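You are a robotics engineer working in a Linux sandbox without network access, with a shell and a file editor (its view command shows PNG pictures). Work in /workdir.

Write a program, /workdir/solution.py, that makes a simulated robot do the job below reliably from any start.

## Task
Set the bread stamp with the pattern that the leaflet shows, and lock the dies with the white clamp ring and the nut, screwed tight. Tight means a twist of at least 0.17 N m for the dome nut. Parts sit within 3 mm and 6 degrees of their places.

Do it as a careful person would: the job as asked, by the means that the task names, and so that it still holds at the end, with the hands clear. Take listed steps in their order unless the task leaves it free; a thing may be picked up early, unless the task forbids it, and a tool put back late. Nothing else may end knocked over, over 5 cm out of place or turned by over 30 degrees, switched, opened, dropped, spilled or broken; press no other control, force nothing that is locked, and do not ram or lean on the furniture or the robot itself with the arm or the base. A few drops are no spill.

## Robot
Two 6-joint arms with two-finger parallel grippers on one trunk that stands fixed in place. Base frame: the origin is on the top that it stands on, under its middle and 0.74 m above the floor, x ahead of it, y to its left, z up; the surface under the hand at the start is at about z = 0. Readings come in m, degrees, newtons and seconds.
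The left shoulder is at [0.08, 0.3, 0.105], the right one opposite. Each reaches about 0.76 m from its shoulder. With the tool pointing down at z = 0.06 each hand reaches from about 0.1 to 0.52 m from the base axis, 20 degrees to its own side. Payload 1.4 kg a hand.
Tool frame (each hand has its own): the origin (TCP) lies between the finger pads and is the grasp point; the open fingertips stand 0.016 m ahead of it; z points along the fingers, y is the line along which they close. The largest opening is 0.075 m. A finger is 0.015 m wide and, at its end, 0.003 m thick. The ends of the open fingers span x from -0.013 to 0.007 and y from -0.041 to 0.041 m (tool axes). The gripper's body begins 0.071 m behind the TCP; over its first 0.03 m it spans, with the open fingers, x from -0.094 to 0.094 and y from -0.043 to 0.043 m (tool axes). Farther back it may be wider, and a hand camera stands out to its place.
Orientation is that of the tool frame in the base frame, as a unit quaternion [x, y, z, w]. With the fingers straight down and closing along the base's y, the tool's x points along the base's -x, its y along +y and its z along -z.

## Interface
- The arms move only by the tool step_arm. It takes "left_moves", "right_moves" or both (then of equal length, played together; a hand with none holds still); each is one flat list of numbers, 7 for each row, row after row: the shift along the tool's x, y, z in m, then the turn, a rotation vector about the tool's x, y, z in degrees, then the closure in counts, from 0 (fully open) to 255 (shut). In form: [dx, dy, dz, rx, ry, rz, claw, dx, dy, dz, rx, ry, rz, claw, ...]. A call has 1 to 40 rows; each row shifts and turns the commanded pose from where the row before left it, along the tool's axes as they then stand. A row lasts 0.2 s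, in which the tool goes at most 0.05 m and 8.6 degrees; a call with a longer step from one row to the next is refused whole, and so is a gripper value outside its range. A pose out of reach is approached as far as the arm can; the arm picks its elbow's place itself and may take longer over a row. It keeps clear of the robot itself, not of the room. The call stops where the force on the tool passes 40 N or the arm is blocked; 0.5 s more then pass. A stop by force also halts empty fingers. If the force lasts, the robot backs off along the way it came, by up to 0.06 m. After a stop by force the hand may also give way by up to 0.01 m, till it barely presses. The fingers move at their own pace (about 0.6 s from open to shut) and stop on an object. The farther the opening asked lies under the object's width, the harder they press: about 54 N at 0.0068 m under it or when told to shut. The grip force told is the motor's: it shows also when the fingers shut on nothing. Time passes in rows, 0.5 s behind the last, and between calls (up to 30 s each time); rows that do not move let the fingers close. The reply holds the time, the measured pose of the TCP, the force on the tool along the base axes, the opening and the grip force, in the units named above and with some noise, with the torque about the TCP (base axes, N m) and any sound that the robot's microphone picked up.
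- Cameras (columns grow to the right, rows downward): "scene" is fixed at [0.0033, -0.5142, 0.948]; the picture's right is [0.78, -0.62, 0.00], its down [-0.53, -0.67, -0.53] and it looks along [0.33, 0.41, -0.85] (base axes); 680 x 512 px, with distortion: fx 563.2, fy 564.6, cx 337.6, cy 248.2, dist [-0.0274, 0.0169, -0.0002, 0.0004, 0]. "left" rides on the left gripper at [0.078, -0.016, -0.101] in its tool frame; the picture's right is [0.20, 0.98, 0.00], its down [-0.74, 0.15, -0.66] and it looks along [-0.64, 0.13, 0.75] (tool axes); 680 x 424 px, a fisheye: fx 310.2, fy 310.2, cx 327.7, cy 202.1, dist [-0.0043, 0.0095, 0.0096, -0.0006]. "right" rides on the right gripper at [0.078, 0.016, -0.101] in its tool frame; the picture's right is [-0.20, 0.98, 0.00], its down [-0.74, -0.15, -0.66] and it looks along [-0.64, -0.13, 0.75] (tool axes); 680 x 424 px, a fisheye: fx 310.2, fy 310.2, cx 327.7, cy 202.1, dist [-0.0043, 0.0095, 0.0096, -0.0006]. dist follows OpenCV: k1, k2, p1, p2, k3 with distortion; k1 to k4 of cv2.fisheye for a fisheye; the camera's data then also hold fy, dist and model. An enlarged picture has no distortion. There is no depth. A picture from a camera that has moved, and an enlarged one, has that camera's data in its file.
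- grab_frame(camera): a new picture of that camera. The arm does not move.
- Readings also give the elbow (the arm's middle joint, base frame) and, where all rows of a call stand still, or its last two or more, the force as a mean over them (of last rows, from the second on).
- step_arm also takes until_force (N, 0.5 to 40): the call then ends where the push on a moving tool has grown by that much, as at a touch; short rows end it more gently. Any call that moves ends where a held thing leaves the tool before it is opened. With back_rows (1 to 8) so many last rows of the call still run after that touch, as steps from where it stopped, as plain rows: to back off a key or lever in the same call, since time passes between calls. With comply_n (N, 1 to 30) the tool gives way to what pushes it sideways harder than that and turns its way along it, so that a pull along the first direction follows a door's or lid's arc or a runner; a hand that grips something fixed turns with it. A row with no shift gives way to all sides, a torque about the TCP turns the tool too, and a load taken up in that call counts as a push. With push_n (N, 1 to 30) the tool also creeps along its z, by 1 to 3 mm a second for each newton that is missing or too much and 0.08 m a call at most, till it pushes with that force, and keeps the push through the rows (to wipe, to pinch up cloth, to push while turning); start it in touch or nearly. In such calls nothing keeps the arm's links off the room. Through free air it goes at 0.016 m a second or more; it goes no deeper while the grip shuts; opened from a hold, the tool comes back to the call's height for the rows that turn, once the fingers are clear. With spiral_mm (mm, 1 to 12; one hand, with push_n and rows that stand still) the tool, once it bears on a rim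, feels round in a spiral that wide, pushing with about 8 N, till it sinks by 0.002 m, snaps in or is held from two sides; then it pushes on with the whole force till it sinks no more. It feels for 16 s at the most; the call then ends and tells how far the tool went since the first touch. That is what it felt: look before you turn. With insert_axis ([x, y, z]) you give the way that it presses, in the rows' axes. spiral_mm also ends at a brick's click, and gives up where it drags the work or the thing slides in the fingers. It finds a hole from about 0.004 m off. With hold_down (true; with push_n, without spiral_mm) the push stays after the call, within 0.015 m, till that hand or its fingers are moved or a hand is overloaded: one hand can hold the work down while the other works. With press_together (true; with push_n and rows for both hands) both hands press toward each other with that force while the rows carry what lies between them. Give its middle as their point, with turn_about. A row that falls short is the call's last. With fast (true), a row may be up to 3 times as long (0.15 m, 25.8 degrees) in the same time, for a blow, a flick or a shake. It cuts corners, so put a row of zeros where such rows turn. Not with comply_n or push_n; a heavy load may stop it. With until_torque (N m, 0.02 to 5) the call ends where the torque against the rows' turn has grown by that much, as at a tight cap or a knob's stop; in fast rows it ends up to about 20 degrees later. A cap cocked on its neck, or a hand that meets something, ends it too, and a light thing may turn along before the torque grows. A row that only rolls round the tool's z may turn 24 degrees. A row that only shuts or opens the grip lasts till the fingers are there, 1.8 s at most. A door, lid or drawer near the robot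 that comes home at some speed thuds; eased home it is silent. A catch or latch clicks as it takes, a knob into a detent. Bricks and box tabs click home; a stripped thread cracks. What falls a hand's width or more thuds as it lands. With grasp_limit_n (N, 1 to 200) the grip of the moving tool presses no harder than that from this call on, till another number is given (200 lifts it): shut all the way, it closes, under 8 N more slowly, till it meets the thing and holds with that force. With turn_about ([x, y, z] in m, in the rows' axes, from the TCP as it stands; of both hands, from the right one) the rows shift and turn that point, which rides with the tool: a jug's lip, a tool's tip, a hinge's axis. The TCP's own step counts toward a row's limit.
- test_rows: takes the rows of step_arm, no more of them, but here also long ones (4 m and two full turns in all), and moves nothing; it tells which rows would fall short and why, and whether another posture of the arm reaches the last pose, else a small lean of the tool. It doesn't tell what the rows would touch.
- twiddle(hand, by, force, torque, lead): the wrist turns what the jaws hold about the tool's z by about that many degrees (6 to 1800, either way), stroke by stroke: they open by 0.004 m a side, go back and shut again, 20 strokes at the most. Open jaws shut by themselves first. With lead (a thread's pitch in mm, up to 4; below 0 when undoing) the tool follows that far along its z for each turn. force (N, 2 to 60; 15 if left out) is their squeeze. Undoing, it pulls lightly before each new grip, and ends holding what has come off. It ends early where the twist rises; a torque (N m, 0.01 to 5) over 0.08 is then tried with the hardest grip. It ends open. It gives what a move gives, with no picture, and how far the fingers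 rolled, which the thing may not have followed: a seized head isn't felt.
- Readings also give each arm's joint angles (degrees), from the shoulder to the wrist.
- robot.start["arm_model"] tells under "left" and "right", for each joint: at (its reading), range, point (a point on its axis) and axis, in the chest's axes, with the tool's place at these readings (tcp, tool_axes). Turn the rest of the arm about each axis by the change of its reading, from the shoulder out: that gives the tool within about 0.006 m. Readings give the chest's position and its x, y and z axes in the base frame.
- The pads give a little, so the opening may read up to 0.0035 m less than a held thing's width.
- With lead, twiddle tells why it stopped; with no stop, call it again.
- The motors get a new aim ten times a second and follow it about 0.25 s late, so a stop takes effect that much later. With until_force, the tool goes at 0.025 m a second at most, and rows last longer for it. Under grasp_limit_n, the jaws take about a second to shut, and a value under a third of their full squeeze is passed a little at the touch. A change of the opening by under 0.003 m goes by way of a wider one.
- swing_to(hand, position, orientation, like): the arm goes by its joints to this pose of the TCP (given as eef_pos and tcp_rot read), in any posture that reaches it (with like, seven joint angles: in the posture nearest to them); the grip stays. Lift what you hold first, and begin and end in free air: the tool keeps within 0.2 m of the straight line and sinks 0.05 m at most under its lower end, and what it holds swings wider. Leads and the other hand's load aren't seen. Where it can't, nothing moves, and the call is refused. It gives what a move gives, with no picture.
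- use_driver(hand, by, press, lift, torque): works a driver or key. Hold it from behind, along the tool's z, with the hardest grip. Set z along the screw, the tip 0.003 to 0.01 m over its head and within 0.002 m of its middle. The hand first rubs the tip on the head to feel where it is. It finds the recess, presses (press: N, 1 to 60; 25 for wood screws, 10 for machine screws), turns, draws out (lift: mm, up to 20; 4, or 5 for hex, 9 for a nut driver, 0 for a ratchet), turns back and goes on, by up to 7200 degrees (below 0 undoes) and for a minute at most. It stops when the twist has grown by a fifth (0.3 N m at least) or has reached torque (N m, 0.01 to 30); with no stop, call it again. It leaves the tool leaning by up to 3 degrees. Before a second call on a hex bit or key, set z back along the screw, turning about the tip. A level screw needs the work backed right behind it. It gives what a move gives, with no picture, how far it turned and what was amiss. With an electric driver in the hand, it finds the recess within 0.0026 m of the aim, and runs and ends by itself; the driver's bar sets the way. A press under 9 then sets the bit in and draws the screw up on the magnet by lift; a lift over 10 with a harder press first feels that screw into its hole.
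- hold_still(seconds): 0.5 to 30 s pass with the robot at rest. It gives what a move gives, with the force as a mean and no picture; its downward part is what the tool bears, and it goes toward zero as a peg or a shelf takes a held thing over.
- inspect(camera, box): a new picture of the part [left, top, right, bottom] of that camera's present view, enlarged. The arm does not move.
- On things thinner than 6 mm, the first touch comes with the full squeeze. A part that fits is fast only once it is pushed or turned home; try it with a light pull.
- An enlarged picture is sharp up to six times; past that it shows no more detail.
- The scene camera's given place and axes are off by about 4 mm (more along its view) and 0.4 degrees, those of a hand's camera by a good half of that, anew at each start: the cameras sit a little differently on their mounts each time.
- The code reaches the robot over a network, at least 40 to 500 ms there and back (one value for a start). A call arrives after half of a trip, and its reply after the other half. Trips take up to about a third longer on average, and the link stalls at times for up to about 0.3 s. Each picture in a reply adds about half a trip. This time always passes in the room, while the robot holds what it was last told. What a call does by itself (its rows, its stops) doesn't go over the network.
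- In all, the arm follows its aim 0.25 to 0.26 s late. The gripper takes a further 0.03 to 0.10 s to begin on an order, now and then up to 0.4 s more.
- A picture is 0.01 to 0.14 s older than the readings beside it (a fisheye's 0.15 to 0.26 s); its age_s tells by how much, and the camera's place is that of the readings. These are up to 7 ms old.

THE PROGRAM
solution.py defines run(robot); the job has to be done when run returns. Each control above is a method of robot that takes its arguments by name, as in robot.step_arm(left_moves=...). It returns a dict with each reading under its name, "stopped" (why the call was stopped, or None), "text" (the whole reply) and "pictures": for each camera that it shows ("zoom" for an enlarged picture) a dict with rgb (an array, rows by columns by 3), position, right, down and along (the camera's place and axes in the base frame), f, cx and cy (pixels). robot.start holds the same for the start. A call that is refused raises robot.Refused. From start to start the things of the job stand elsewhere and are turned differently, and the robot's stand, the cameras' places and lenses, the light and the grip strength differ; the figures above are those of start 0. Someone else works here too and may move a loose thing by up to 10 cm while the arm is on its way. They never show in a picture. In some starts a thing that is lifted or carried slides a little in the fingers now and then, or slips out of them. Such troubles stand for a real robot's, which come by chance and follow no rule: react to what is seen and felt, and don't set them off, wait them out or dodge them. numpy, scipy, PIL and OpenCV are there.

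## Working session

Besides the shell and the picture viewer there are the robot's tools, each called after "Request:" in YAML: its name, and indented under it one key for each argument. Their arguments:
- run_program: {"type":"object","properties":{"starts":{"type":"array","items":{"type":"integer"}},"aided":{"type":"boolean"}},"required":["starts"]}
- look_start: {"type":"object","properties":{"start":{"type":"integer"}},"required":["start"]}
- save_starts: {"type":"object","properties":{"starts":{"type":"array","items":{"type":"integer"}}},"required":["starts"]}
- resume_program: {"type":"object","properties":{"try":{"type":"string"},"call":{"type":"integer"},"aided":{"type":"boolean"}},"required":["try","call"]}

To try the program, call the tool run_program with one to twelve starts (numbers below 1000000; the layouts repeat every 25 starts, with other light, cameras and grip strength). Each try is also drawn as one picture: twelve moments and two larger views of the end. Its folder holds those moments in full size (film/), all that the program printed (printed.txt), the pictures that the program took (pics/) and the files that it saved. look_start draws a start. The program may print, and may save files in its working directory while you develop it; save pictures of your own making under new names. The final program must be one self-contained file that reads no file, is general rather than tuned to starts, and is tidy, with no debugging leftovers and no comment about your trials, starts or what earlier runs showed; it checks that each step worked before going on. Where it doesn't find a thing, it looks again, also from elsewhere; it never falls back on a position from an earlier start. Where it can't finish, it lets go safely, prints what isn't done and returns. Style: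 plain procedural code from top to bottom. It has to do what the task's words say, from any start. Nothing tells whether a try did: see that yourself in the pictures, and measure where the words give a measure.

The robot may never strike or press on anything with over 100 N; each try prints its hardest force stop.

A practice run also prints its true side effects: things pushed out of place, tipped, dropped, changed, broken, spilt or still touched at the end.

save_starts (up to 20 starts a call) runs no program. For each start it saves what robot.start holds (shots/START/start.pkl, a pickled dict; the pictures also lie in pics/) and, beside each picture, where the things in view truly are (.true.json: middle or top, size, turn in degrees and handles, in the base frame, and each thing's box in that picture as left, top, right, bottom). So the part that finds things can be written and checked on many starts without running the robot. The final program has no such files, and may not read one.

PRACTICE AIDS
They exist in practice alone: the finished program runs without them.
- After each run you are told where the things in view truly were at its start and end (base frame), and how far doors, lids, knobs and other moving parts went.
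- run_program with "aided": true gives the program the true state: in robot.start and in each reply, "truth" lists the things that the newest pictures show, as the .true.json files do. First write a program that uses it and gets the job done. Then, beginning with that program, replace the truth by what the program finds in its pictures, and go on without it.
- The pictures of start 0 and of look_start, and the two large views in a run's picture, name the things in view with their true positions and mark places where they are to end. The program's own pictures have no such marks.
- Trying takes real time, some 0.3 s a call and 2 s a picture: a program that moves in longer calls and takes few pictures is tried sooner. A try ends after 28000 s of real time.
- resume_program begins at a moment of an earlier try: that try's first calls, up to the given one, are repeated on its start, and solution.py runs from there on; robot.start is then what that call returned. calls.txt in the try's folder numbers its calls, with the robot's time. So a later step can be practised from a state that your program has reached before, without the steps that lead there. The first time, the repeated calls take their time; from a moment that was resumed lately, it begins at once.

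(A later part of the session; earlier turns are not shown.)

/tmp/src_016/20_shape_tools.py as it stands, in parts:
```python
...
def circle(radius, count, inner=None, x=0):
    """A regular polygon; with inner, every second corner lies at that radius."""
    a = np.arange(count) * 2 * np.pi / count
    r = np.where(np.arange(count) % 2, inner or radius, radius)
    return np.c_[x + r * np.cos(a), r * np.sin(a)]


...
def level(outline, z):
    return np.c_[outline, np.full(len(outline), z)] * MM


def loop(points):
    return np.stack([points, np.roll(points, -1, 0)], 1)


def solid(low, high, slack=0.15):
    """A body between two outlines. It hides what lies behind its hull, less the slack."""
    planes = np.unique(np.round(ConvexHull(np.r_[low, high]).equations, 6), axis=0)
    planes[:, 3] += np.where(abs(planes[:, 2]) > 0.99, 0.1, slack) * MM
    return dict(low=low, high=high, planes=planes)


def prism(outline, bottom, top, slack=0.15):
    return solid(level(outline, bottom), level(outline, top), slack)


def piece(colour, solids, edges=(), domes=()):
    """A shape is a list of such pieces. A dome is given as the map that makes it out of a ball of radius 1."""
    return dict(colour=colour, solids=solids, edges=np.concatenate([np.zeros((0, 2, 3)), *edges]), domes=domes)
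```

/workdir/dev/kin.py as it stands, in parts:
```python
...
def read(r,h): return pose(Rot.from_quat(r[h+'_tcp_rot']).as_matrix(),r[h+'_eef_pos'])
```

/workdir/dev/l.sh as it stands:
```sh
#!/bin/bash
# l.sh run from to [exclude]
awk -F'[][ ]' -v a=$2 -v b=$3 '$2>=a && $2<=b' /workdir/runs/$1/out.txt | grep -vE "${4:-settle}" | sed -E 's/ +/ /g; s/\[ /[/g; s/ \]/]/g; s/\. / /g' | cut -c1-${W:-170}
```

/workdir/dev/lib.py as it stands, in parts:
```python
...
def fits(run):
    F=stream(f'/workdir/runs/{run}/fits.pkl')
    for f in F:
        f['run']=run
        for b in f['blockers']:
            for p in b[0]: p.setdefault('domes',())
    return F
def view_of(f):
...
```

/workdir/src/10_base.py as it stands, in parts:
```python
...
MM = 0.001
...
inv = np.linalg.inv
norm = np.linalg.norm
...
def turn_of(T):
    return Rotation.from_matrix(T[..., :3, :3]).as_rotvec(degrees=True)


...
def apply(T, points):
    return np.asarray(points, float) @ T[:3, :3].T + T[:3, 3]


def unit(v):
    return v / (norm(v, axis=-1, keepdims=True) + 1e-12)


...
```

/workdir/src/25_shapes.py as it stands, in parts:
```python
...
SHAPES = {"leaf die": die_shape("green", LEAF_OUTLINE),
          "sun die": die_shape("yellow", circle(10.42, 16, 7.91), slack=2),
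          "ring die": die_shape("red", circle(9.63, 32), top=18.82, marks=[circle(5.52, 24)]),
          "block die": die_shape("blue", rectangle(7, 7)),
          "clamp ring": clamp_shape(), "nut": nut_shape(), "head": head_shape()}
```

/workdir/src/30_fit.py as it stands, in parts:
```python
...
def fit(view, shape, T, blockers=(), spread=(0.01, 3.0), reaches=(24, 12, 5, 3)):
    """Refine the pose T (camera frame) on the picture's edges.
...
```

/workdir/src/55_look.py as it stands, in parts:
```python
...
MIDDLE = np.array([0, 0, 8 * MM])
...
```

```bash
cd /workdir && grep -E "PLAN|down |LOST|closed" runs/026_start344/out.txt | cut -c1-150; echo; grep -B4 -A12 -E "travel failed" runs/026_start346/out.txt | cut -c1-200; echo;  grep -B7 -A6 -E "LOST" runs/026_start341/out.txt | cut -c1-170; echo; grep -B2 -A1 -E "replan" runs/026_start330/out.txt | cut -c1-170
```

```text
[56 74s] PLAN leaf die 0 right 1.82 lean 15.0 [302.8 -12.5   0. ] 0.0 
[67 98s] closed 12.4 14.0
[79 112s]   down [-1.4  0.6 -0.9] [-1.4 -0.2  0.6] [-5.7 -2.4 -1.3] tool [-1.1 -0.7  1.2]
[83 116s] PLAN leaf die 3 right 5.05 lean 20.0 [ 342.1 -111.5    0. ] 0.0 
[93 138s] closed 12.9 15.0
[105 153s]   down [ 0.2  0.1 -0.6] [ 1.1 -0.  -0.2] [2.5 3.8 6.4] tool [0.1 0.2 0.6]
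[109 157s] PLAN sun die 1 right 4.83 lean 20.0 [ 415.5 -388.7    0. ] 0.0 
[119 178s] closed 18.2 19.0
[135 199s]   down [0.2 1.  3.3] [-0.5 -0.9  0. ] [0.8 1.6 1.9] tool [-1.9 -0.5 -2.8]
[145 210s]   down [0.3 1.8 3.4] [-0.  -1.4 -0.1] [-6.7 -3.  -2.2] tool [-2.7 -0.9 -2.7]
[155 220s]   down [-1.3 -2.5  4.3] [-2.2 -0.4 -0.3] [-5.6 -3.2  9.7] tool [ 0.4  2.4 -4.6]
[171 237s]   down [-1.3 -2.   4.4] [-1.9 -0.4  0.1] [ 3.2  1.2 12.9] tool [-0.1  2.2 -4.5]
[182 249s]   down [0.1 2.3 2.4] [-0.3 -0.3  0. ] [-6.1 -2.4 -1.3] tool [-2.8 -0.9 -1.5]
[200 268s]   down [-0.4  1.4 -0.2] [ 0.2 -0.6  0.1] [-6.  -3.6 -0.2] tool [-1.3 -0.2  0.7]
[204 272s] PLAN sun die 4 left 3.02 lean 20.0 [548.  165.6   0. ] 0.0 
[216 292s] closed 18.2 19.0
[233 312s]   down [-1.  -0.3 -0.4] [-0.9 -0.1  0.5] [-0.1  0.4  3.5] tool [-0.6  0.6  0.6]
[237 316s] PLAN ring die 2 left 6.01 lean 25.0 [372.4 313.4   0. ] 0.0 
[248 341s] closed 16.6 19.0
[259 359s]   down [-0.8  0.7  2.1] [ 0.4 -0.3  0.4] [ 0.7 -1.   5.6] tool [ 0.  -0.4 -2.3]
[267 369s]   down [-1.1  0.9  2.1] [ 0.3 -0.3 -0.3] [-3.4  3.7  7.8] tool [ 0.3 -0.5 -2.5]
[275 379s]   down [-0.9  0.9  2.2] [ 0.1 -0.4  0.1] [-6.  4.  2.] tool [ 0.2 -0.4 -2.5]
[285 391s]   down [ 1.3 -2.2  9. ] [-1.4 -1.7  0.2] [ 1.2 -1.4 11.9] tool [-6.2  0.7 -7. ]
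[306 415s]   down [ 0.7 -0.   3.7] [ 0.9 -1.2  0.1] [-0.6 -0.2  1.9] tool [-1.7  0.7 -3.3]
[313 424s]   down [-1.3  1.   1.7] [ 0.1 -0.2  0.1] [ 2.9 -1.   9.3] tool [ 0.5 -0.7 -2.2]
[317 428s] PLAN ring die 5 right 1.16 lean 10.0 [ 529.4 -179.6    0. ] 0.0 
[329 448s] closed 16.6 19.0
[343 465s]   down [-0.2  0.6 -0.2] [ 0.  -0.3 -0.4] [2.  1.3 3.8] tool [-0.4 -0.5  0.3]
[347 470s] PLAN clamp ring None left 4.05 lean 20.0 [511.6 275.9   0. ] 0.0 
[359 493s] closed 38.6 39.0
[371 510s]   down [ 0.8 -0.7 -5.2] [-0.6 -1.6  0.3] [ 2.8 -0.3  3.3] tool [-2.2  0.7  4.8]
[375 515s] PLAN nut None right 1.93 lean 10.0 [ 393.3 -213.4    0. ] 0.0 
[387 535s] closed 22.8 24.0
[403 556s]   down [ 0.3  0.2 -0. ] [ 0.  -0.2  1.4] [-5.2 -4.4  0.6] tool [-0.2  0.2 -0. ]

[154 200s] closed 18.3 19.0
[156 201s]  fit#58 held sun die 0.77 [ 0.2 -1.1  0.3] [ 2.6 -0.8  0.4]
[156 201s]   off [169.2 303.9  56.    6.9] 14.37
[157 204s]   MOVE right 12 stopped in row 8 (right hand): the held thing left the tool; the commanded pose is now the measured one dq [-28.5 -32.8  41.6 -12.5  -0.6 -25.9] q [  6.6  -6.2 107.4  64.5  
[158 205s] travel failed False
[159 206s]   released 15.64 121.45 [ 1.8 -0.1  1.2]
[161 210s] LOST sun die [ 332.1 -285.7    0. ]
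[166 213s]  fit#59 scan sun die 0.32 [ 303.8 -130.7    4.1] 149.49 3.49 2.69 0.45 111 379
[167 213s]  fit#60 scan sun die 0.9 [ 255.2 -378.1   -1.8] -67.39 0.61 -2.05 1.0 412 412
[167 213s] PLAN sun die 1 right 0.27 lean 5.0 [ 254.8 -377.5    0. ] 0.0 
[171 222s]  fit#61 sun die 0.8 [-0.4 -0.8 -1.5 -0.5] 1.21 -1.88
[174 228s]  fit#62 sun die 0.73 [-0.6  1.4 -0.1  0.2] 2.8 -2.38
[174 228s]   settle [-0.4  0.7 -0.4 -0. ]
[176 233s]   at grasp [-1.   0.4  0.2 -0. ] [-3.2 -0.2  0.4]
[177 234s] closed 18.3 19.0
[179 236s]  fit#63 held sun die 0.79 [-0.5 -1.3  0.3] [-0.5 -0.8 -1.1]
[179 236s]   off [110.6 303.8  58.7  -7.9] 6.49

[147 175s]   settle [-1.1 -1.8 -0.2 -0.3]
[148 176s]   settle [ 0.7 -0.5  1.2 -0.3]
[150 178s]   at grasp [ 0.9  1.3 -0.1 -0.1] [1.8 1.6 5.4]
[151 179s] closed 18.3 19.0
[153 181s]  fit#55 held sun die 0.74 [ 0.1 -0.8 -0.4] [-1.  -1.4 -0.3]
[155 186s] landing [160.   0.   0.] 0.0 True
[155 186s]   released 5.29 27.79 [ 1.7  2.2 -0.3]
[157 189s] LOST sun die [164.6   6.6   0. ]
[164 198s]  fit#56 scan sun die 0.89 [173.2   2.1  -0.5] 96.95 1.37 -1.09 1.0 366 366
[164 198s] PLAN sun die 4 left 1.73 lean 15.0 [173.2   2.3   0. ] 0.0 
[168 204s]  fit#57 sun die 0.88 [ 0.  -1.9  0.  -0.1] 0.82 -0.28
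[171 207s]  fit#58 sun die 0.79 [ 0.3  0.5  0.3 -0. ] 1.18 -0.07
[171 207s]   settle [-0.1  0.5 -1.1  0.1]
[173 212s]   at grasp [ 0.   1.1 -0.2  0. ] [-1.3  3.1  2.3]

[304 365s] PLAN nut None right 21.29 lean 50.0 [ 750.2 -314.9    0. ] 0.0 relay
[308 378s]  fit#111 nut 0.83 [ 17.7 -23.4   1.3  -6.8] 0.86 1.15
[308 378s] replan
[309 379s] PLAN nut None right 22.85 lean 54.0 [ 767.8 -338.3    1.2] 0.85 relay
[313 387s]  fit#112 nut 0.91 [ 1.3  2.9 -0.4 -6.1] 0.04 0.79
[316 390s]  fit#113 nut 0.79 [ 0.3 -0.5 -0.3  0.3] 1.09 0.34
[316 390s] replan
[317 392s] PLAN nut None right 27.05 lean 54.63 [ 769.3 -335.9    0.5] 1.09 relay
[321 400s]  fit#114 nut 0.88 [ 2.4  1.2  2.1 -0.5] 0.25 2.53
[324 403s]  fit#115 nut 0.75 [-0.7 -1.7 -2.3  0.3] 1.19 0.02
[324 403s] replan
[325 405s] PLAN nut None right 27.71 lean 56.47 [ 771.  -336.5    0.3] 1.17 relay
```

```bash
cd /workdir/dev && bash l.sh 026_start344 117 204 settle | cut -c1-150; bash l.sh 026_start344 246 317 settle | cut -c1-150;  bash l.sh 026_start330 325 420 settle | cut -c1-150
```

```text
[118 177s] at grasp [-1.8 -1 -0.3 -0.3] [-3.4 1.1 -1.]
[119 178s] closed 18.2 19.0
[121 180s] fit#46 held sun die 0.79 [1.2 1.6 -0.3] [0.4 0.2 -0.2]
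[121 180s] off [48 359.4 58.9 168.9] 3.94
[124 187s] fit#47 held sun die 0.74 [-0 0 -0.5] [1.5 -0.1 -0.6]
[125 187s] fit#48 head 0.81 [-0.7 1.2 -0.4 0.3] 0.23
[125 187s] off [-2.1 1.9 -30.8 1.] 5.57
[127 190s] fit#49 held sun die 0.75 [0.4 -0 -0.6] [0.4 0.2 0.1]
[128 190s] fit#50 head 0.8 [-0.1 -0.4 -0.1 0.1] 0.21
[128 190s] off [2.2 -0.4 1.7 -0.] 0.71
[135 199s] fit#51 head 0.79 [0 -0.6 -0.3 -0.1] 0.35
[135 199s] down [0.2 1 3.3] [-0.5 -0.9 0.] [0.8 1.6 1.9] tool [-1.9 -0.5 -2.8]
[137 201s] fit#52 held sun die 0.75 [0.3 0.1 -0.4] [-0.4 0.2 0.]
[138 201s] fit#53 head 0.79 [0.5 -1.1 0.6 0.2] 0.17
[138 201s] off [-1.4 -1.5 -3.2 0.1] 0.93
[145 210s] fit#54 head 0.81 [0.6 -0.4 -0.7 0.1] 1.19
[145 210s] down [0.3 1.8 3.4] [-0 -1.4 -0.1] [-6.7 -3 -2.2] tool [-2.7 -0.9 -2.7]
[147 212s] fit#55 held sun die 0.75 [0.3 0 -0.5] [0.1 0 0.1]
[148 212s] fit#56 head 0.79 [-0.4 -0.5 0.4 0.] 0.13
[148 212s] off [-1.5 -2.5 -0.9 0.2] 0.68
[155 220s] fit#57 head 0.82 [-0.4 -0.5 -2.7 0.1] 0.88
[155 220s] down [-1.3 -2.5 4.3] [-2.2 -0.4 -0.3] [-5.6 -3.2 9.7] tool [0.4 2.4 -4.6]
[157 222s] fit#58 held sun die 0.73 [0.4 0.1 -0.7] [0.1 -0.2 0.1]
[158 222s] fit#59 head 0.81 [-0.8 0.5 -0.5 0.1] 0.11
[158 222s] off [4.2 3 2 0.4] 1.58
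[166 231s] fit#60 held sun die 0.75 [0.4 0.1 -0.5] [-0.2 0.2 -0.]
[167 231s] fit#61 head 0.81 [-0.4 0 -0.8 0.2] 0.2
[167 231s] off [0.7 -0.6 -1.3 -0.2] 0.14
[171 237s] fit#62 head 0.82 [-0.2 -1.1 -1.4 0.1] 1.04
[171 237s] down [-1.3 -2 4.4] [-1.9 -0.4 0.1] [3.2 1.2 12.9] tool [-0.1 2.2 -4.5]
[173 239s] fit#63 held sun die 0.76 [0.3 0.1 -0.5] [-0.1 0 0.]
[174 239s] fit#64 head 0.81 [-0.3 0.2 0.7 0.3] 0.16
[174 239s] off [0.8 2.3 -3.2 -0.] 0.47
[182 249s] fit#65 head 0.81 [-0.4 -0.3 -0.7 0.4] 0.74
[182 249s] down [0.1 2.3 2.4] [-0.3 -0.3 0.] [-6.1 -2.4 -1.3] tool [-2.8 -0.9 -1.5]
[184 251s] fit#66 held sun die 0.74 [0.4 0.1 -0.7] [0 -0.1 0.]
[185 251s] fit#67 head 0.81 [-0 -0.6 0.6 0.3] 0.16
[185 251s] off [-3.5 -2.6 3.2 -0.1] 0.41
[194 261s] fit#68 held sun die 0.7 [0.5 0.2 -0.7] [-0.3 0.2 0.]
[195 261s] fit#69 head 0.82 [0.2 0.1 -0.6 -0.1] 0.22
[195 261s] off [-5.4 -2.2 -10.3 -0.4] 1.26
[197 264s] fit#70 held sun die 0.75 [0.3 -0 -0.5] [0.3 -0.1 0.1]
[198 264s] fit#71 head 0.79 [-0.8 0.8 0.5 -0.1] 0.11
[198 264s] off [-0.3 0.2 -0.5 0.3] 0.2
[200 268s] fit#72 head 0.79 [-0.7 0.2 -1.3 -0.3] 0.92
[200 268s] down [-0.4 1.4 -0.2] [0.2 -0.6 0.1] [-6 -3.6 -0.2] tool [-1.3 -0.2 0.7]
[203 272s] fit#73 head 0.82 [-0.4 -0 0.5 0.1] 0.16
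[204 272s] fit#74 set sun die 0.71 [-2.4 0.8 -1.5 -0.1] 0.05
[204 272s] PLAN sun die 4 left 3.02 lean 20.0 [548 165.6 0.] 0.0 
[247 340s] at grasp [0.6 0 -0 0.7] [-1.6 0.1 4.5]
[248 341s] closed 16.6 19.0
[250 343s] fit#87 held ring die 0.62 [0.8 0.7 0.5] [0.6 -0.7 -0.2]
[250 343s] off [93.7 -322.4 57.5 -130.1] 5.73
[253 350s] fit#88 held ring die 0.63 [1.5 -1.5 -3.9] [2.2 -1.2 0.9]
[254 350s] fit#89 head 0.72 [0.2 -0.8 1.2 -0.7] 0.28
[254 350s] off [2.2 -1.6 -33.6 0.7] 5.47
[256 354s] fit#90 held ring die 0.61 [-0.1 0.3 0.3] [-0.7 0.1 -0.5]
[257 354s] fit#91 head 0.77 [-0.2 -1 1.2 -0.7] 0.13
[257 354s] off [0.4 -0.1 -0.3 -0.9] 0.21
[259 359s] fit#92 head 0.76 [0.3 -0.5 0.2 -0.1] 0.52
[259 359s] down [-0.8 0.7 2.1] [0.4 -0.3 0.4] [0.7 -1 5.6] tool [0 -0.4 -2.3]
[261 361s] fit#93 held ring die 0.62 [-0.1 0 0.2] [0.1 -0.1 0.1]
[262 361s] fit#94 head 0.76 [0.9 -0.1 1.9 0.2] 0.05
[262 361s] off [1.2 0.2 -1.8 0.1] 0.17
[267 369s] fit#95 head 0.76 [0.5 -0.3 -0.7 0.3] 0.63
[267 369s] down [-1.1 0.9 2.1] [0.3 -0.3 -0.3] [-3.4 3.7 7.8] tool [0.3 -0.5 -2.5]
[269 372s] fit#96 held ring die 0.63 [-0.1 -0 0.1] [0 0 0.1]
[270 372s] fit#97 head 0.76 [1 0.3 1.9 0.4] 0.04
[270 372s] off [0.3 -0.1 -3.5 0.4] 0.37
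[275 379s] fit#98 head 0.76 [0.7 -0.1 -0.2 0.4] 0.58
[275 379s] down [-0.9 0.9 2.2] [0.1 -0.4 0.1] [-6 4 2.] tool [0.2 -0.4 -2.5]
[277 382s] fit#99 held ring die 0.63 [-0 -0.1 0.] [0.3 0 0.2]
[278 382s] fit#100 head 0.76 [1.1 -0.2 2 0.7] 0.09
[278 382s] off [1.5 0.3 -5.8 0.4] 0.78
[285 391s] fit#101 head 0.76 [1 0.4 -0.5 0.3] 1.38
[285 391s] down [1.3 -2.2 9.] [-1.4 -1.7 0.2] [1.2 -1.4 11.9] tool [-6.2 0.7 -7.]
[287 394s] fit#102 held ring die 0.62 [0.1 -0.4 -0.6] [1 -0.9 0.9]
[288 394s] fit#103 head 0.74 [0.3 0.4 1.8 0.4] 0.02
[288 394s] off [-4.4 3.3 -5.5 1.] 2.45
[297 405s] fit#104 held ring die 0.56 [-1.4 1.7 2.8] [-3.6 0.4 -2.4]
[298 405s] fit#105 head 0.76 [0.7 0.5 1.7 0.5] 0.12
[298 405s] off [-1 -1 3.8 -3.8] 1.47
[306 415s] fit#106 head 0.76 [0 1 0.4 0.3] 0.62
[306 415s] down [0.7 -0 3.7] [0.9 -1.2 0.1] [-0.6 -0.2 1.9] tool [-1.7 0.7 -3.3]
[308 418s] fit#107 held ring die 0.62 [1.2 -1.1 -2.] [1.8 0.7 1.5]
[309 418s] fit#108 head 0.77 [0.6 0.7 1.8 0.3] 0.04
[309 418s] off [0.8 -0.8 -4.6 1.8] 0.13
[313 424s] fit#109 head 0.76 [0.8 0.4 0 0.1] 1.14
[313 424s] down [-1.3 1 1.7] [0.1 -0.2 0.1] [2.9 -1 9.3] tool [0.5 -0.7 -2.2]
[316 428s] fit#110 head 0.74 [-0.8 -1 1.3 0.4] 0.12
[317 428s] fit#111 set ring die 0.69 [0.1 1.3 -0.2 -0.1] 0.13
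[317 428s] PLAN ring die 5 right 1.16 lean 10.0 [529.4 -179.6 0.] 0.0 
[325 405s] PLAN nut None right 27.71 lean 56.47 [771 -336.5 0.3] 1.17 relay
[329 413s] fit#116 nut 0.89 [-3.2 -1.2 0.9 -0.4] 0.35 1.17
[332 416s] fit#117 nut 0.76 [0.5 -0.4 -1.3 -0.4] 0.38 -0.22
[335 419s] at grasp [1.5 0.3 -0.1 -0.2] [-2.6 0.3 0.5]
[336 420s] closed 0.0 24.0
[339 424s] LOST nut [772.1 -337.8 0.]
[344 428s] fit#118 scan nut 0.88 [766.6 -317.9 1.3] 62.26 0.82 1.16 0.95 158 158
[344 428s] PLAN nut None right 24.13 lean 54.0 [767.5 -318.4 0.] 0.0 relay
[348 440s] fit#119 nut 0.91 [2.5 3 1 0.1] 0.1 1.01
[351 444s] fit#120 nut 0.76 [-1.6 -0.3 -1.4 -0.9] 1.42 -0.6
[355 449s] at grasp [-2.6 -0.4 -2.7 -1.] [-8 0.4 0.3]
[356 450s] closed 22.8 24.0
[358 452s] fit#121 held nut 0.79 [-0.2 0.5 0.1] [0.3 -0.2 0.1]
[360 459s] landing [300 -120 0.5] 4.0 True
[361 459s] fit#122 held nut 0.86 [-0.1 -0.1 0.] [0.1 -0.7 -0.1]
[362 461s] released 2.85 1.98 [-0.9 -2.7 3.2]
[365 464s] fit#123 nut 0.85 [2.2 1.7 1.9 0.5] 0.21 4.22
[365 464s] PLAN nut None right 1.64 lean 10.0 [302.8 -116.6 4.] 0.2 
[369 471s] fit#124 nut 0.85 [-1.7 -1.8 -3.7 0.9] 0.36 0.29
[372 475s] fit#125 nut 0.82 [-1.1 -1.1 0.9 0.1] 0.63 1.13
[375 479s] at grasp [2 1.1 0.7 0.] [-2.4 -2.4 -0.3]
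[376 480s] closed 22.6 24.0
[378 482s] fit#126 held nut 0.86 [-0.1 1.4 0.5] [0.1 -0.2 -0.5]
[378 482s] off [160.7 55.8 77.2 87.9] 5.11
[381 486s] fit#127 held nut 0.84 [0 0 0.] [-0.1 0.2 -0.1]
[382 486s] fit#128 head 0.79 [0.1 0.6 -0.6 -0.8] 0.11
[382 486s] off [0.3 -1.1 -9.2 -0.6] 1.29
[384 488s] fit#129 held nut 0.81 [0.1 0 -0.1] [-0 0 -0.]
[385 488s] fit#130 head 0.8 [-0.4 0.9 -0.6 -0.8] 0.1
[385 488s] off [0 0.2 -1.6 -0.1] 0.17
[391 494s] fit#131 head 0.79 [0.1 0.6 -0.9 -0.3] 0.32
[391 494s] down [0.1 -0.1 -0.] [0.1 -0.1 -0.6] [-5.1 -3.5 -0.2] tool [-0.1 0 0.]
[394 498s] fit#132 head 0.74 [1.2 -0.1 0.7 -1.8] 0.36
[395 498s] fit#133 set nut 0.8 [-0 0 0.1 -8.2] 0.33
[395 498s] STROKE right 17 20.0
[399 504s] fit#134 head 0.9 [1.1 0.8 -0.6 -1.5] 0.42
[400 504s] fit#135 set nut 0.76 [-0.1 -0 0.1 -0.3] 0.28
[402 507s] fit#136 head 0.88 [0.5 0.4 -0.6 -1.6] 0.54
[403 507s] fit#137 set nut 0.69 [-0.1 -0.2 0.4 -8.] 0.51
[406 515s] stroke 120.0 25.18 0 21.8 [-4.9 -4.4 0.] [1 -3 2.]
[410 520s] fit#138 head 0.88 [0.7 -0.1 -0.5 -1.8] 0.37
[411 520s] fit#139 set nut 0.69 [-0.4 -0.1 -0.5 -5.4] 0.58
[414 528s] stroke 240.0 24.72 0 23.0 [-5 -4.7 -0.8] [5 -5 5.]
[418 533s] fit#140 head 0.93 [0.5 0.1 -0.8 -1.] 0.39
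[419 533s] fit#141 set nut 0.7 [-0.1 0.2 -0.7 0.6] 0.04
```

```bash
cd /workdir/dev && cat h4.py && python h4.py 025_start301 1 >/dev/null 2>&1; python h4.py 026_start344 87 88 104 92 51 57
```

```text
from lib import *
F={f['n']:f for f in fits(sys.argv[1])}
sheet([draw(view_of(F[n]),F[n]['shape'],F[n]['T'],F[n]['blockers'],f"{n} {F[n]['share']:.2f}") for n in map(int,sys.argv[2:])],680,2)
```

View /workdir/dev/a.jpg

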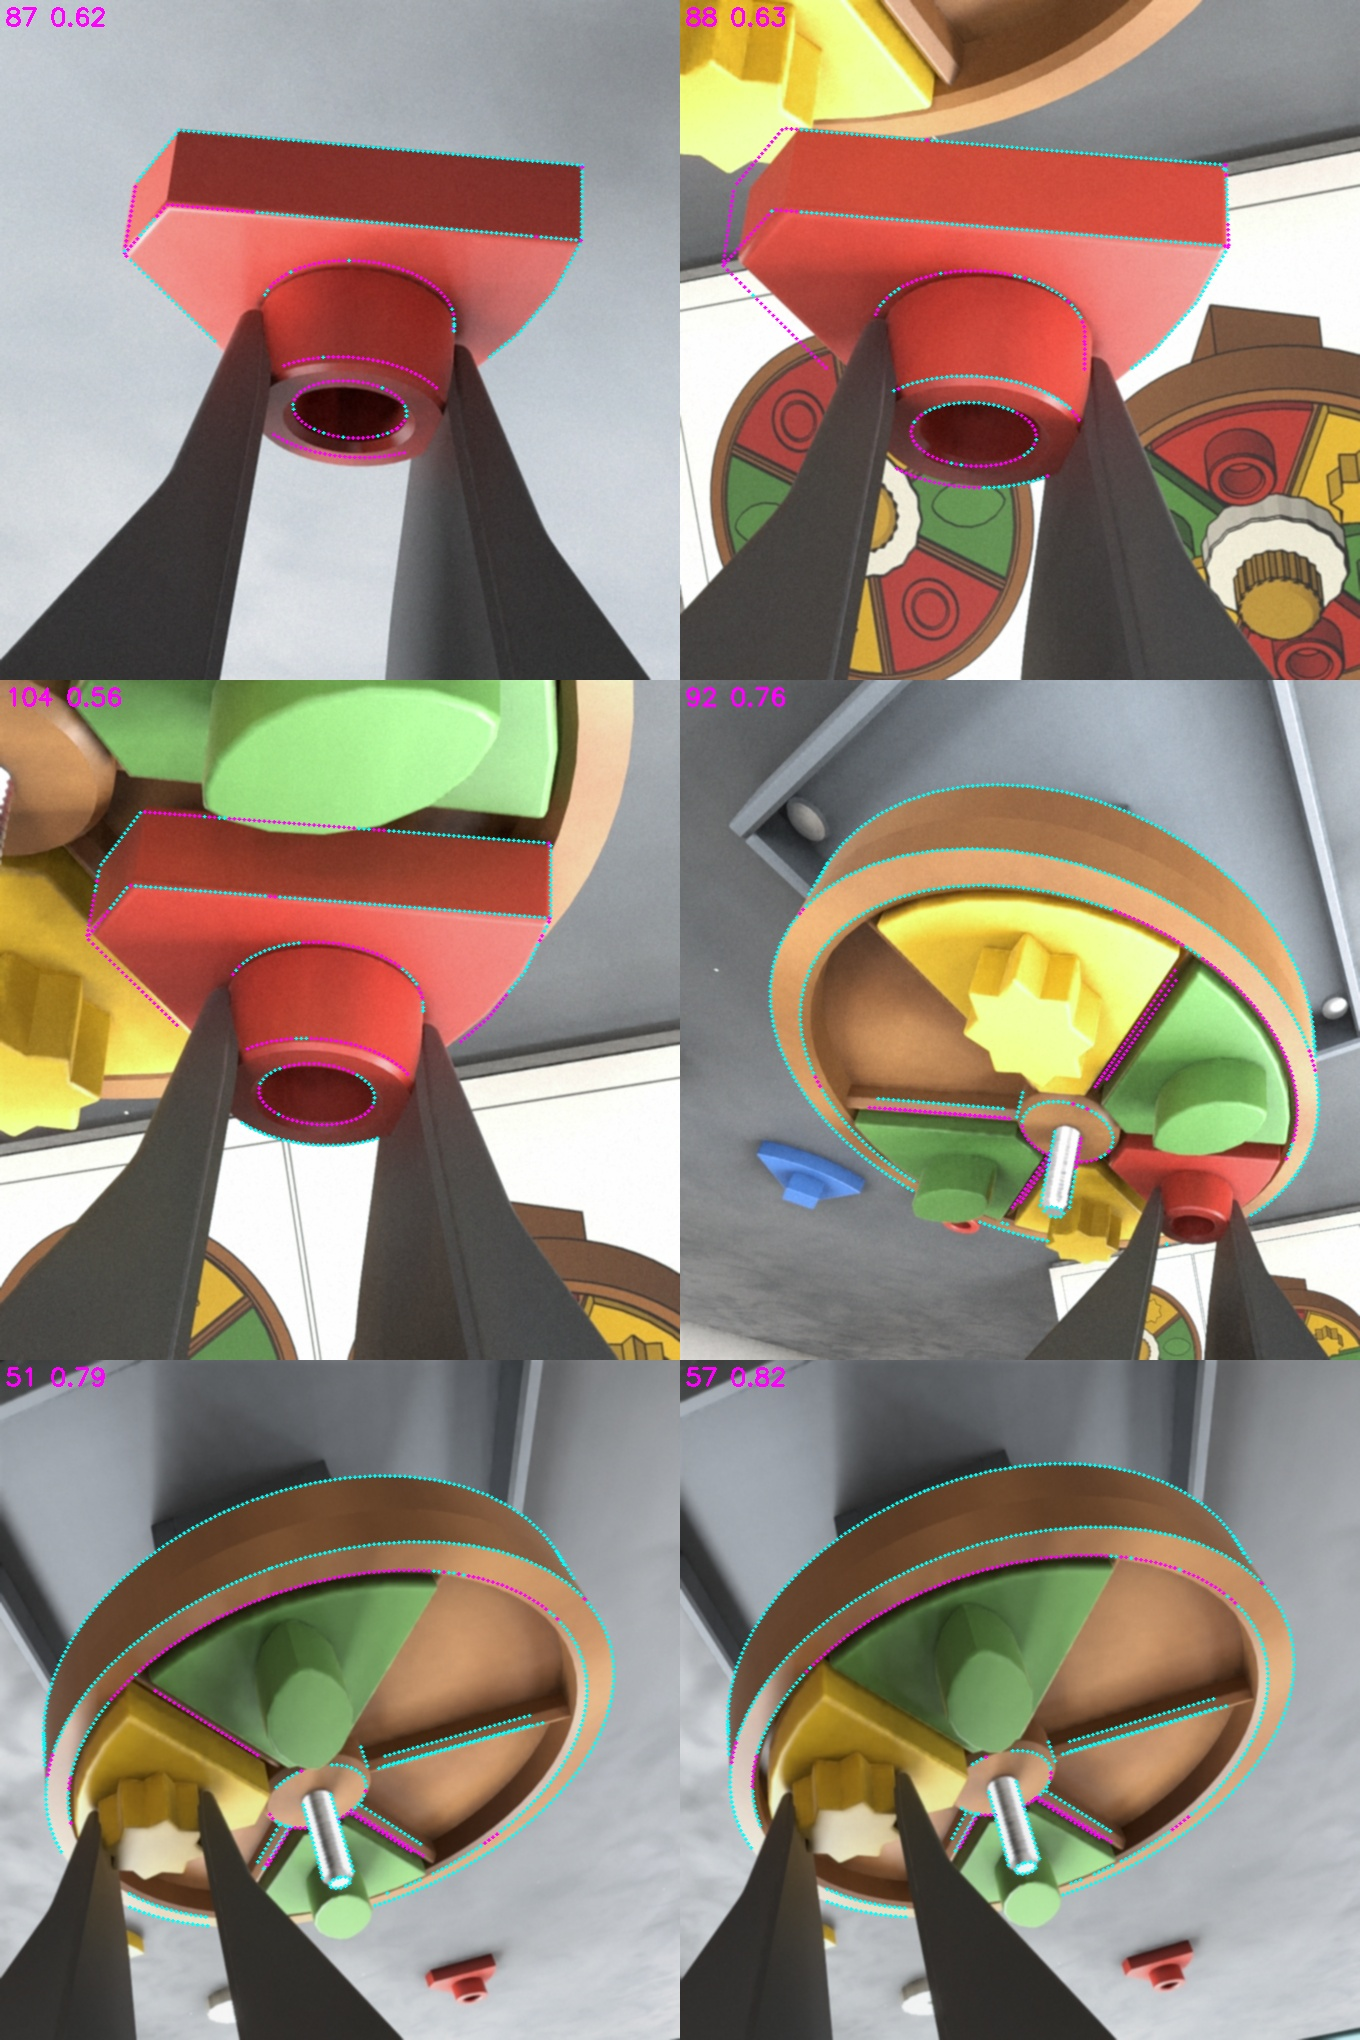

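```bash
cd /workdir && cat src/20_shape_tools.py src/25_shapes.py
```

```text
# ---------------------------------------------------------------- shapes of the things (given in mm)

def circle(radius, count, inner=None, x=0):
    """A regular polygon; with inner, every second corner lies at that radius."""
    a = np.arange(count) * 2 * np.pi / count
    r = np.where(np.arange(count) % 2, inner or radius, radius)
    return np.c_[x + r * np.cos(a), r * np.sin(a)]


def rectangle(x, y):
    return np.array([[x, y], [-x, y], [-x, -y], [x, -y]], float)


def level(outline, z):
    return np.c_[outline, np.full(len(outline), z)] * MM


def loop(points):
    return np.stack([points, np.roll(points, -1, 0)], 1)


def solid(low, high, slack=0.15):
    """A body between two outlines. It hides what lies behind its hull, less the slack."""
    planes = np.unique(np.round(ConvexHull(np.r_[low, high]).equations, 6), axis=0)
    planes[:, 3] += np.where(abs(planes[:, 2]) > 0.99, 0.1, slack) * MM
    return dict(low=low, high=high, planes=planes)


def prism(outline, bottom, top, slack=0.15):
    return solid(level(outline, bottom), level(outline, top), slack)


def piece(colour, solids, edges=(), domes=()):
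    """A shape is a list of such pieces. A dome is given as the map that makes it out of a ball of radius 1."""
    return dict(colour=colour, solids=solids, edges=np.concatenate([np.zeros((0, 2, 3)), *edges]), domes=domes)


def placed(shape, T):
    """The same shape, given in another frame."""
    back = inv(T)
    return [dict(part, edges=apply(T, part["edges"]), domes=[T @ dome for dome in part["domes"]],
                 solids=[dict(low=apply(T, body["low"]), high=apply(T, body["high"]), planes=body["planes"] @ back)
                         for body in part["solids"]]) for part in shape]


def die_shape(colour, boss, top=19.54, slack=0.15, marks=()):
    """A wedge with a raised motif. The origin lies under the motif; x points away from the wedge's tip."""
    a = np.radians(np.linspace(-27.77, 27.77, 7))
    wedge = np.r_[[[12.11, -4.65]], 50 * np.c_[np.cos(a), np.sin(a)], [[12.11, 4.65]]] - [MOTIF_RADIUS / MM, 0]
    outlines = [(wedge, 0), (wedge, 8.43), (boss, 8.28), (boss, top), *((mark, top) for mark in marks)]
    return [piece(colour, [prism(wedge, 0, 8.43), prism(boss, 8.43, top, slack)],
                  [loop(level(*outline)) for outline in outlines])]


def sunk(shape):
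    """The shape without the edges of its underside, which a pocket hides."""
    return [dict(part, edges=part["edges"][part["edges"][:, 0, 2] > 0]) for part in shape]


def head_shape():
    """The origin lies on the stud's axis, level with the pockets' floor; x points through a pocket."""
    circles = [(56, 72, 8), (56, 72, -8.91), (51.6, 72, 8), (10.29, 24, 8.53)]
    rib = MM * np.array([[[13, 0, 5.36], [46, 0, 5.36]], [[15, 1.56, 3.94], [44, 1.56, 3.94]],
                         [[15, -1.56, 3.94], [44, -1.56, 3.94]]])
    edges = [loop(level(circle(radius, count), z)) for radius, count, z in circles]
    edges += [apply(spin(2, 30 + 60 * k), rib) for k in range(6)]
    return [piece("brown", [prism(circle(56, 72), -8.91, 0), prism(circle(11.58, 24), 0, 7.3)], edges),
            piece("steel", [prism(circle(2.98, 24), 8.53, 28.63)], [loop(level(circle(2.09, 12), STUD_TOP / MM))])]


def clamp_shape():
    rim = circle(20.18, 32, 19.4)
    return [piece("white", [prism(rim[::2], 0, 8.98, 0.6)],
                  [loop(level(rim, 0)), loop(level(rim, 8.98)), loop(level(circle(4.28, 16), 9.58))])]


def nut_shape():
    knurl, collar = circle(12, 40, 11.27), circle(7.9, 24)
    outlines = [(knurl, 4.5), (knurl, 15.43), (collar, 0.5), (circle(3.15, 24), 0.9)]
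    dome = shift(0, 0, 15.43 * MM) @ pose(np.diag([11.05, 11.05, 4.9]) * MM)
    return [piece("brass", [prism(knurl[::2], 4.5, 15.43, 0.7), prism(collar, 0.9, 4.5, 0.5)],
                  [loop(level(*outline)) for outline in outlines], [dome])]


def finger_shape(width):
    """Both fingers, in the tool's frame."""
    sections = [MM * np.array([[front, inner, z], [front, outer, z], [back, outer_back, z], [back, inner, z]])
                for z, front, back, inner, outer, outer_back in FINGER_SECTIONS]
    shape = []
    for side in (1, -1):
        tip, middle, root = ((section + [0, width / 2, 0]) * [1, side, 1] for section in sections)
        shape.append(piece("grey", [solid(tip, middle), solid(middle, root)], [loop(tip)]))
    return shape


HEAD_HEIGHT = 74.5 * MM
STUD_TOP = 29.53 * MM
MOTIF_RADIUS = 35.4 * MM
FINGER_SECTIONS = [(16, 6, -6.25, 0, 2.83, 2.5), (-10, 5.92, -28.3, 0.67, 7.46, 6), (-50, 9, -64.4, 3.2, 27.6, 20)]
LEAF_OUTLINE = np.sign(circle(1, 16)) * abs(circle(1, 16)) ** [1, 1.44] * [12.1, 7.05]
SHAPES = {"leaf die": die_shape("green", LEAF_OUTLINE),
          "sun die": die_shape("yellow", circle(10.42, 16, 7.91), slack=2),
          "ring die": die_shape("red", circle(9.63, 32), top=18.82, marks=[circle(5.52, 24)]),
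          "block die": die_shape("blue", rectangle(7, 7)),
          "clamp ring": clamp_shape(), "nut": nut_shape(), "head": head_shape()}
```

```bash
cd /workdir/dev && cat > i3.py <<'EOF'
from lib import *
kind=sys.argv[1]
V=[]
for d in sorted(glob.glob('/workdir/runs/02[56]_*')):
    F=[f for f in fits(os.path.basename(d)) if f['tag']=='held '+kind and f['share']>.55]
    for f in F[:2]+F[-1:]: V.append((view_of(f),f['T'],f['blockers']))
print(len(V))
def make(p):
    a = np.radians(np.linspace(-p['half'], p['half'], 7))
    wedge = np.r_[[[p['xi'], -p['wi']]], 50 * np.c_[np.cos(a), np.sin(a)], [[p['xi'], p['wi']]]] - [35.4, 0]
    if kind=='ring die': boss=circle(p['r'],32); marks=[(circle(p['r2'],24)+[p['x'],0],p['zh'])]
    if kind=='sun die': boss=circle(p['r'],16,p['r2']); marks=[]
    if kind=='leaf die': boss=np.sign(circle(1, 16)) * abs(circle(1, 16)) ** [1, 1.44] * [p['r'], p['r2']]; marks=[]
    boss=boss+[p['x'],0]
    outlines = [(wedge, p['z0']), (wedge, p['base']), (boss, p['foot']), (boss, p['top']), *marks]
    return [piece(SHAPES[kind][0]['colour'], [prism(wedge, p['z0'], p['base']), prism(boss, p['base'], p['top'], 2 if kind=='sun die' else .15)],[loop(level(*o)) for o in outlines])]
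p=dict(top=19.54,base=8.43,foot=8.28,z0=0,x=0,half=27.77,xi=12.11,wi=4.65)
p.update({'ring die':dict(top=18.82,r=9.63,r2=5.52,zh=18.82),'sun die':dict(r=10.42,r2=7.91),'leaf die':dict(r=12.1,r2=7.05)}[kind])
def score(p,keep=False):
    s=make(p); R=[fit(v,s,T,b,(0.003,2),(5,3,3)) for v,T,b in V]
    if keep: V[:]=[(v,r[0],b) for (v,T,b),r in zip(V,R)]
    return np.mean([r[1] for r in R])
best=score(p,True); print(best,flush=True)
for step in (.4,.25,.15):
    for k in p:
        for sg in (1,-1):
            ok=False
            while True:
                q=dict(p,**{k:round(p[k]+sg*step,2)}); s=score(q)
                if s<=best+.001: break
                p,best,ok=q,s,True
            if ok: break
    score(p,True); best=score(p); print(step,best,p,flush=True)
EOF
(timeout 560 python i3.py "ring die" > r.txt 2>&1 &  timeout 560 python i3.py "sun die" > s.txt 2>&1; wait); cat r.txt s.txt
```

```text
72
0.7465011516082911
0.4 0.7615866157125547 {'top': 19.22, 'base': 8.83, 'foot': 8.28, 'z0': 0, 'x': 0, 'half': 27.77, 'xi': 12.11, 'wi': 4.65, 'r': 9.63, 'r2': 5.52, 'zh': 18.82}
0.25 0.7920852590105858 {'top': 19.72, 'base': 8.83, 'foot': 8.28, 'z0': 0, 'x': 0, 'half': 27.77, 'xi': 12.11, 'wi': 4.65, 'r': 9.63, 'r2': 5.52, 'zh': 18.82}
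0.15 0.7990321420181502 {'top': 19.72, 'base': 8.68, 'foot': 8.28, 'z0': 0.15, 'x': 0, 'half': 27.77, 'xi': 12.11, 'wi': 4.65, 'r': 9.63, 'r2': 5.52, 'zh': 18.82}
72
0.7794791892284281
0.4 0.8095442000643759 {'top': 19.54, 'base': 8.43, 'foot': 9.08, 'z0': 0, 'x': 0, 'half': 27.77, 'xi': 12.11, 'wi': 4.65, 'r': 10.42, 'r2': 7.91}
0.25 0.8098428181789857 {'top': 19.54, 'base': 8.43, 'foot': 9.08, 'z0': 0, 'x': 0, 'half': 27.77, 'xi': 12.11, 'wi': 4.65, 'r': 10.42, 'r2': 7.91}
0.15 0.8093754331726885 {'top': 19.54, 'base': 8.43, 'foot': 9.08, 'z0': 0, 'x': 0, 'half': 27.77, 'xi': 12.11, 'wi': 4.65, 'r': 10.42, 'r2': 7.91}
```

```bash
cd /workdir/dev && python - <<'EOF'
s=open('i3.py').read()
s=s.replace("""    return [piece(SHAPES""","""    if kind=='ring die':
        topl=circle(p['rt'],32)
        outlines=[(wedge,0),(wedge,p['base']),(circle(p['rf'],32),p['foot']),(topl,p['zt']),*marks]
        return [piece('red',[prism(wedge,0,p['base']),prism(boss,p['base'],p['top']),solid(level(boss,p['top']),level(topl,p['zt']))],[loop(level(*o)) for o in outlines])]
    return [piece(SHAPES""").replace("zh=18.82)","zh=18.82,rt=8.9,zt=20,rf=9.3,foot=8.9)")
open('i4.py','w').write(s)
EOF
(timeout 570 python i4.py "ring die" > r.txt 2>&1 &  timeout 570 python i3.py "leaf die" > s.txt 2>&1; wait); cat r.txt s.txt
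```

```text
72
0.7327488488466306
0.4 0.787225249226369 {'top': 19.22, 'base': 8.43, 'foot': 8.9, 'z0': 0, 'x': 0, 'half': 27.77, 'xi': 12.11, 'wi': 4.65, 'r': 9.63, 'r2': 5.52, 'zh': 18.82, 'rt': 9.3, 'zt': 20, 'rf': 9.3}
0.25 0.7941068944656235 {'top': 19.22, 'base': 8.68, 'foot': 8.9, 'z0': 0, 'x': 0, 'half': 27.77, 'xi': 12.11, 'wi': 4.65, 'r': 9.63, 'r2': 5.52, 'zh': 18.82, 'rt': 9.3, 'zt': 20, 'rf': 9.3}
0.15 0.7999122046155496 {'top': 19.22, 'base': 8.83, 'foot': 8.9, 'z0': 0, 'x': 0, 'half': 27.77, 'xi': 12.11, 'wi': 4.65, 'r': 9.63, 'r2': 5.52, 'zh': 18.82, 'rt': 9.3, 'zt': 20, 'rf': 9.3}
72
0.8107147455608097
0.4 0.812862083392702 {'top': 19.54, 'base': 8.43, 'foot': 8.68, 'z0': 0, 'x': 0, 'half': 27.77, 'xi': 12.11, 'wi': 4.65, 'r': 12.1, 'r2': 7.05}
0.25 0.8152956262052269 {'top': 19.54, 'base': 8.43, 'foot': 8.93, 'z0': 0, 'x': 0, 'half': 27.77, 'xi': 12.11, 'wi': 4.65, 'r': 12.1, 'r2': 7.05}
0.15 0.8196402892052019 {'top': 19.54, 'base': 8.43, 'foot': 8.78, 'z0': 0, 'x': 0, 'half': 27.77, 'xi': 12.11, 'wi': 4.8, 'r': 12.1, 'r2': 7.05}
```

```bash
cd /workdir/dev && cat > i5.py <<'EOF'
from lib import *
src=open('i3.py').read(); exec(src[src.index('def make'):src.index('p=dict')])
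for kind in sys.argv[1:]:
    G=[]
    for d in sorted(glob.glob('/workdir/runs/02[56]_*')):
        g=[]
        for f in fits(os.path.basename(d)):
            if f['tag']=='held '+kind and f['share']>.55 and len(g)<3: g.append((view_of(f),f['T'],f['blockers']))
            if f['tag'] in SHAPES and f['tag']!='head':
                if len(g)>1: G.append(g)
                g=[]
    p=dict(top=19.54,base=8.43,foot=8.28,z0=0,x=0,half=27.77,xi=12.11,wi=4.65)
    p.update({'ring die':dict(top=18.82,r=9.63,r2=5.52,zh=18.82),'sun die':dict(r=10.42,r2=7.91),'leaf die':dict(r=12.1,r2=7.05)}[kind])
    ref=None
    for ch in (dict(),dict(top=19.6,foot=8.95),dict(top=19.65,base=8.6,foot=8.95),dict(top=19.65,base=8.6),dict(top=19.72,base=8.68),dict(top=19.72,base=8.75,foot=8.75)):
        s=make(dict(p,**ch)); S=[];D=[];A=[]
        for g in G:
            R=[]
            for v,T,b in g:
                r=fit(v,s,R[-1][0] if R else T,b,(0.002,1.5),(8,5,3))
                if r[1]<.78: r=max(r,fit(v,s,r[0],b,(0.003,3)),key=lambda r:r[1])
                R.append(r)
            S+=[r[1] for r in R]; A+=[norm(apply(r[0],MIDDLE))/MM for r in R]
            for r in R[1:]:
                a,b=apply(R[0][0],MIDDLE),apply(r[0],MIDDLE); D.append([(norm(b)-norm(a))/MM,norm(np.cross(a,unit(b)))/MM,norm(turn_of(r[0]@inv(R[0][0])))])
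        D=np.array(D); A=np.array(A); ref=A if ref is None else ref
        print(kind,ch,'share',np.percentile(S,[2,10,50]).round(2).tolist(),'along',np.percentile(D[:,0],[5,50,95]),'side',np.percentile(D[:,1],[50,90]).round(2).tolist(),'rot',np.percentile(D[:,2],[50,90]),'shift %.2f'%np.median(A-ref),flush=True)
EOF
(python i5.py "ring die" > r.txt 2>&1 & python i5.py "sun die" "leaf die" > s.txt 2>&1; wait); cat r.txt s.txt
```

```text
Shell command timed out.
Tool interaction exceeded 880.0 seconds.
```

```bash

```

```text
(no output)
```

```bash
cd /workdir/dev; cat r.txt s.txt; free -m; ps aux --sort=-rss | head -5 | cut -c1-150; cat /sys/fs/cgroup/memory.max 2>/dev/null
```

```text
               total        used        free      shared  buff/cache   available
Mem:            3984         275        3803          13          60        3709
Swap:              0           0           0
USER       PID %CPU %MEM    VSZ   RSS TTY      STAT START   TIME COMMAND
root         1  0.5  0.3  67500 13128 ?        S<Ll Dec23   3:31 /process_api --firecracker-init --addr 0.0.0.0:2024 --max-ws-buffer-size 32768 --bloc
agent    11370  0.0  0.1   5392  4276 ?        Ss   00:02   0:00 bash /dev/fd/3
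agent    11385  0.0  0.1   7112  4240 ?        R    00:02   0:00 ps aux --sort=-rss
```

```bash
cd /workdir/dev && cat > i5.py <<'EOF'
from lib import *
src=open('i3.py').read(); exec(src[src.index('def make'):src.index('p=dict')])
CH=(dict(),dict(top=19.6,foot=8.95),dict(top=19.65,base=8.6,foot=8.95),dict(top=19.65,base=8.6),dict(top=19.72,base=8.68),dict(top=19.72,base=8.75,foot=8.75))
for kind in sys.argv[1:]:
    p=dict(top=19.54,base=8.43,foot=8.28,z0=0,x=0,half=27.77,xi=12.11,wi=4.65)
    p.update({'ring die':dict(top=18.82,r=9.63,r2=5.52,zh=18.82),'sun die':dict(r=10.42,r2=7.91),'leaf die':dict(r=12.1,r2=7.05)}[kind])
    M=[(make(dict(p,**ch)),[],[],[]) for ch in CH]
    def do(g):
        g=[(view_of(f),f['T'],f['blockers']) for f in g]
        for s,S,D,A in M:
            R=[]
            for v,T,b in g:
                r=fit(v,s,R[-1][0] if R else T,b,(0.002,1.5),(8,5,3))
                if r[1]<.78: r=max(r,fit(v,s,r[0],b,(0.003,3)),key=lambda r:r[1])
                R.append(r)
            S+=[r[1] for r in R]; A+=[norm(apply(r[0],MIDDLE))/MM for r in R]
            for r in R[1:]:
                a,b=apply(R[0][0],MIDDLE),apply(r[0],MIDDLE); D.append([(norm(b)-norm(a))/MM,norm(np.cross(a,unit(b)))/MM,norm(turn_of(r[0]@inv(R[0][0])))])
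    for d in sorted(glob.glob('/workdir/runs/02[56]_*')):
        g=[]
        for f in fits(os.path.basename(d)):
            if f['tag']=='held '+kind and f['share']>.55 and len(g)<3: g.append(f)
            if f['tag'] in SHAPES and f['tag']!='head':
                if len(g)>1: do(g)
                g=[]
    for ch,(s,S,D,A) in zip(CH,M):
        D=np.array(D)
        print(kind,ch,'share',np.percentile(S,[2,10,50]).round(2).tolist(),'along',np.percentile(D[:,0],[5,50,95]),'side',np.percentile(D[:,1],[50,90]).round(2).tolist(),'rot',np.percentile(D[:,2],[50,90]),'shift %.2f'%np.median(np.array(A)-M[0][3]),flush=True)
EOF
(timeout 400 python i5.py "ring die" > r.txt 2>&1 & timeout 400 python i5.py "sun die" "leaf die" > s.txt 2>&1; wait); cat r.txt s.txt
```

```text
ring die {} share [0.58, 0.62, 0.74] along [-1.1  0.1  2.2] side [0.1, 0.33] rot [0.7 2.3] shift 0.00
ring die {'top': 19.6, 'foot': 8.95} share [0.59, 0.68, 0.81] along [-0.6  0.   2.1] side [0.09, 0.33] rot [0.8 3.1] shift 0.64
ring die {'top': 19.65, 'base': 8.6, 'foot': 8.95} share [0.61, 0.71, 0.82] along [-0.5  0.   2.1] side [0.09, 0.33] rot [1.  3.3] shift 0.87
ring die {'top': 19.65, 'base': 8.6} share [0.6, 0.7, 0.82] along [-0.6  0.1  2.2] side [0.09, 0.36] rot [1.1 3.3] shift 0.86
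ring die {'top': 19.72, 'base': 8.68} share [0.6, 0.7, 0.82] along [-0.6  0.1  2. ] side [0.09, 0.34] rot [1.1 3. ] shift 1.01
ring die {'top': 19.72, 'base': 8.75, 'foot': 8.75} share [0.61, 0.71, 0.8] along [-0.8  0.1  1.9] side [0.11, 0.39] rot [1.3 3.3] shift 1.05
sun die {} share [0.62, 0.7, 0.79] along [-0.7 -0.1  0.6] side [0.07, 0.17] rot [0.7 1.8] shift 0.00
sun die {'top': 19.6, 'foot': 8.95} share [0.66, 0.73, 0.82] along [-0.7 -0.1  0.4] side [0.06, 0.15] rot [0.6 1.6] shift 0.11
sun die {'top': 19.65, 'base': 8.6, 'foot': 8.95} share [0.66, 0.71, 0.81] along [-0.7 -0.1  0.7] side [0.06, 0.14] rot [0.6 2.1] shift 0.27
sun die {'top': 19.65, 'base': 8.6} share [0.64, 0.72, 0.81] along [-0.7 -0.1  0.7] side [0.06, 0.18] rot [0.7 2. ] shift 0.26
sun die {'top': 19.72, 'base': 8.68} share [0.65, 0.71, 0.8] along [-0.8 -0.1  0.5] side [0.07, 0.19] rot [0.7 2.1] shift 0.41
sun die {'top': 19.72, 'base': 8.75, 'foot': 8.75} share [0.64, 0.7, 0.78] along [-1.  -0.2  0.4] side [0.08, 0.21] rot [0.8 2.5] shift 0.41
leaf die {} share [0.62, 0.69, 0.81] along [-0.5  0.1  2.5] side [0.09, 0.43] rot [0.9 2.3] shift 0.00
leaf die {'top': 19.6, 'foot': 8.95} share [0.62, 0.71, 0.82] along [-0.4  0.1  1.6] side [0.11, 0.29] rot [0.8 2.3] shift 0.04
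leaf die {'top': 19.65, 'base': 8.6, 'foot': 8.95} share [0.62, 0.7, 0.8] along [-0.6  0.1  2.1] side [0.1, 0.31] rot [1.  2.4] shift 0.28
leaf die {'top': 19.65, 'base': 8.6} share [0.61, 0.69, 0.8] along [-0.6  0.1  2.2] side [0.1, 0.3] rot [1.1 2.8] shift 0.31
leaf die {'top': 19.72, 'base': 8.68} share [0.62, 0.7, 0.81] along [-0.6  0.2  1.7] side [0.1, 0.27] rot [1.6 3.2] shift 0.43
leaf die {'top': 19.72, 'base': 8.75, 'foot': 8.75} share [0.64, 0.7, 0.81] along [-0.7  0.1  1.8] side [0.11, 0.23] rot [1.6 3.1] shift 0.49
```

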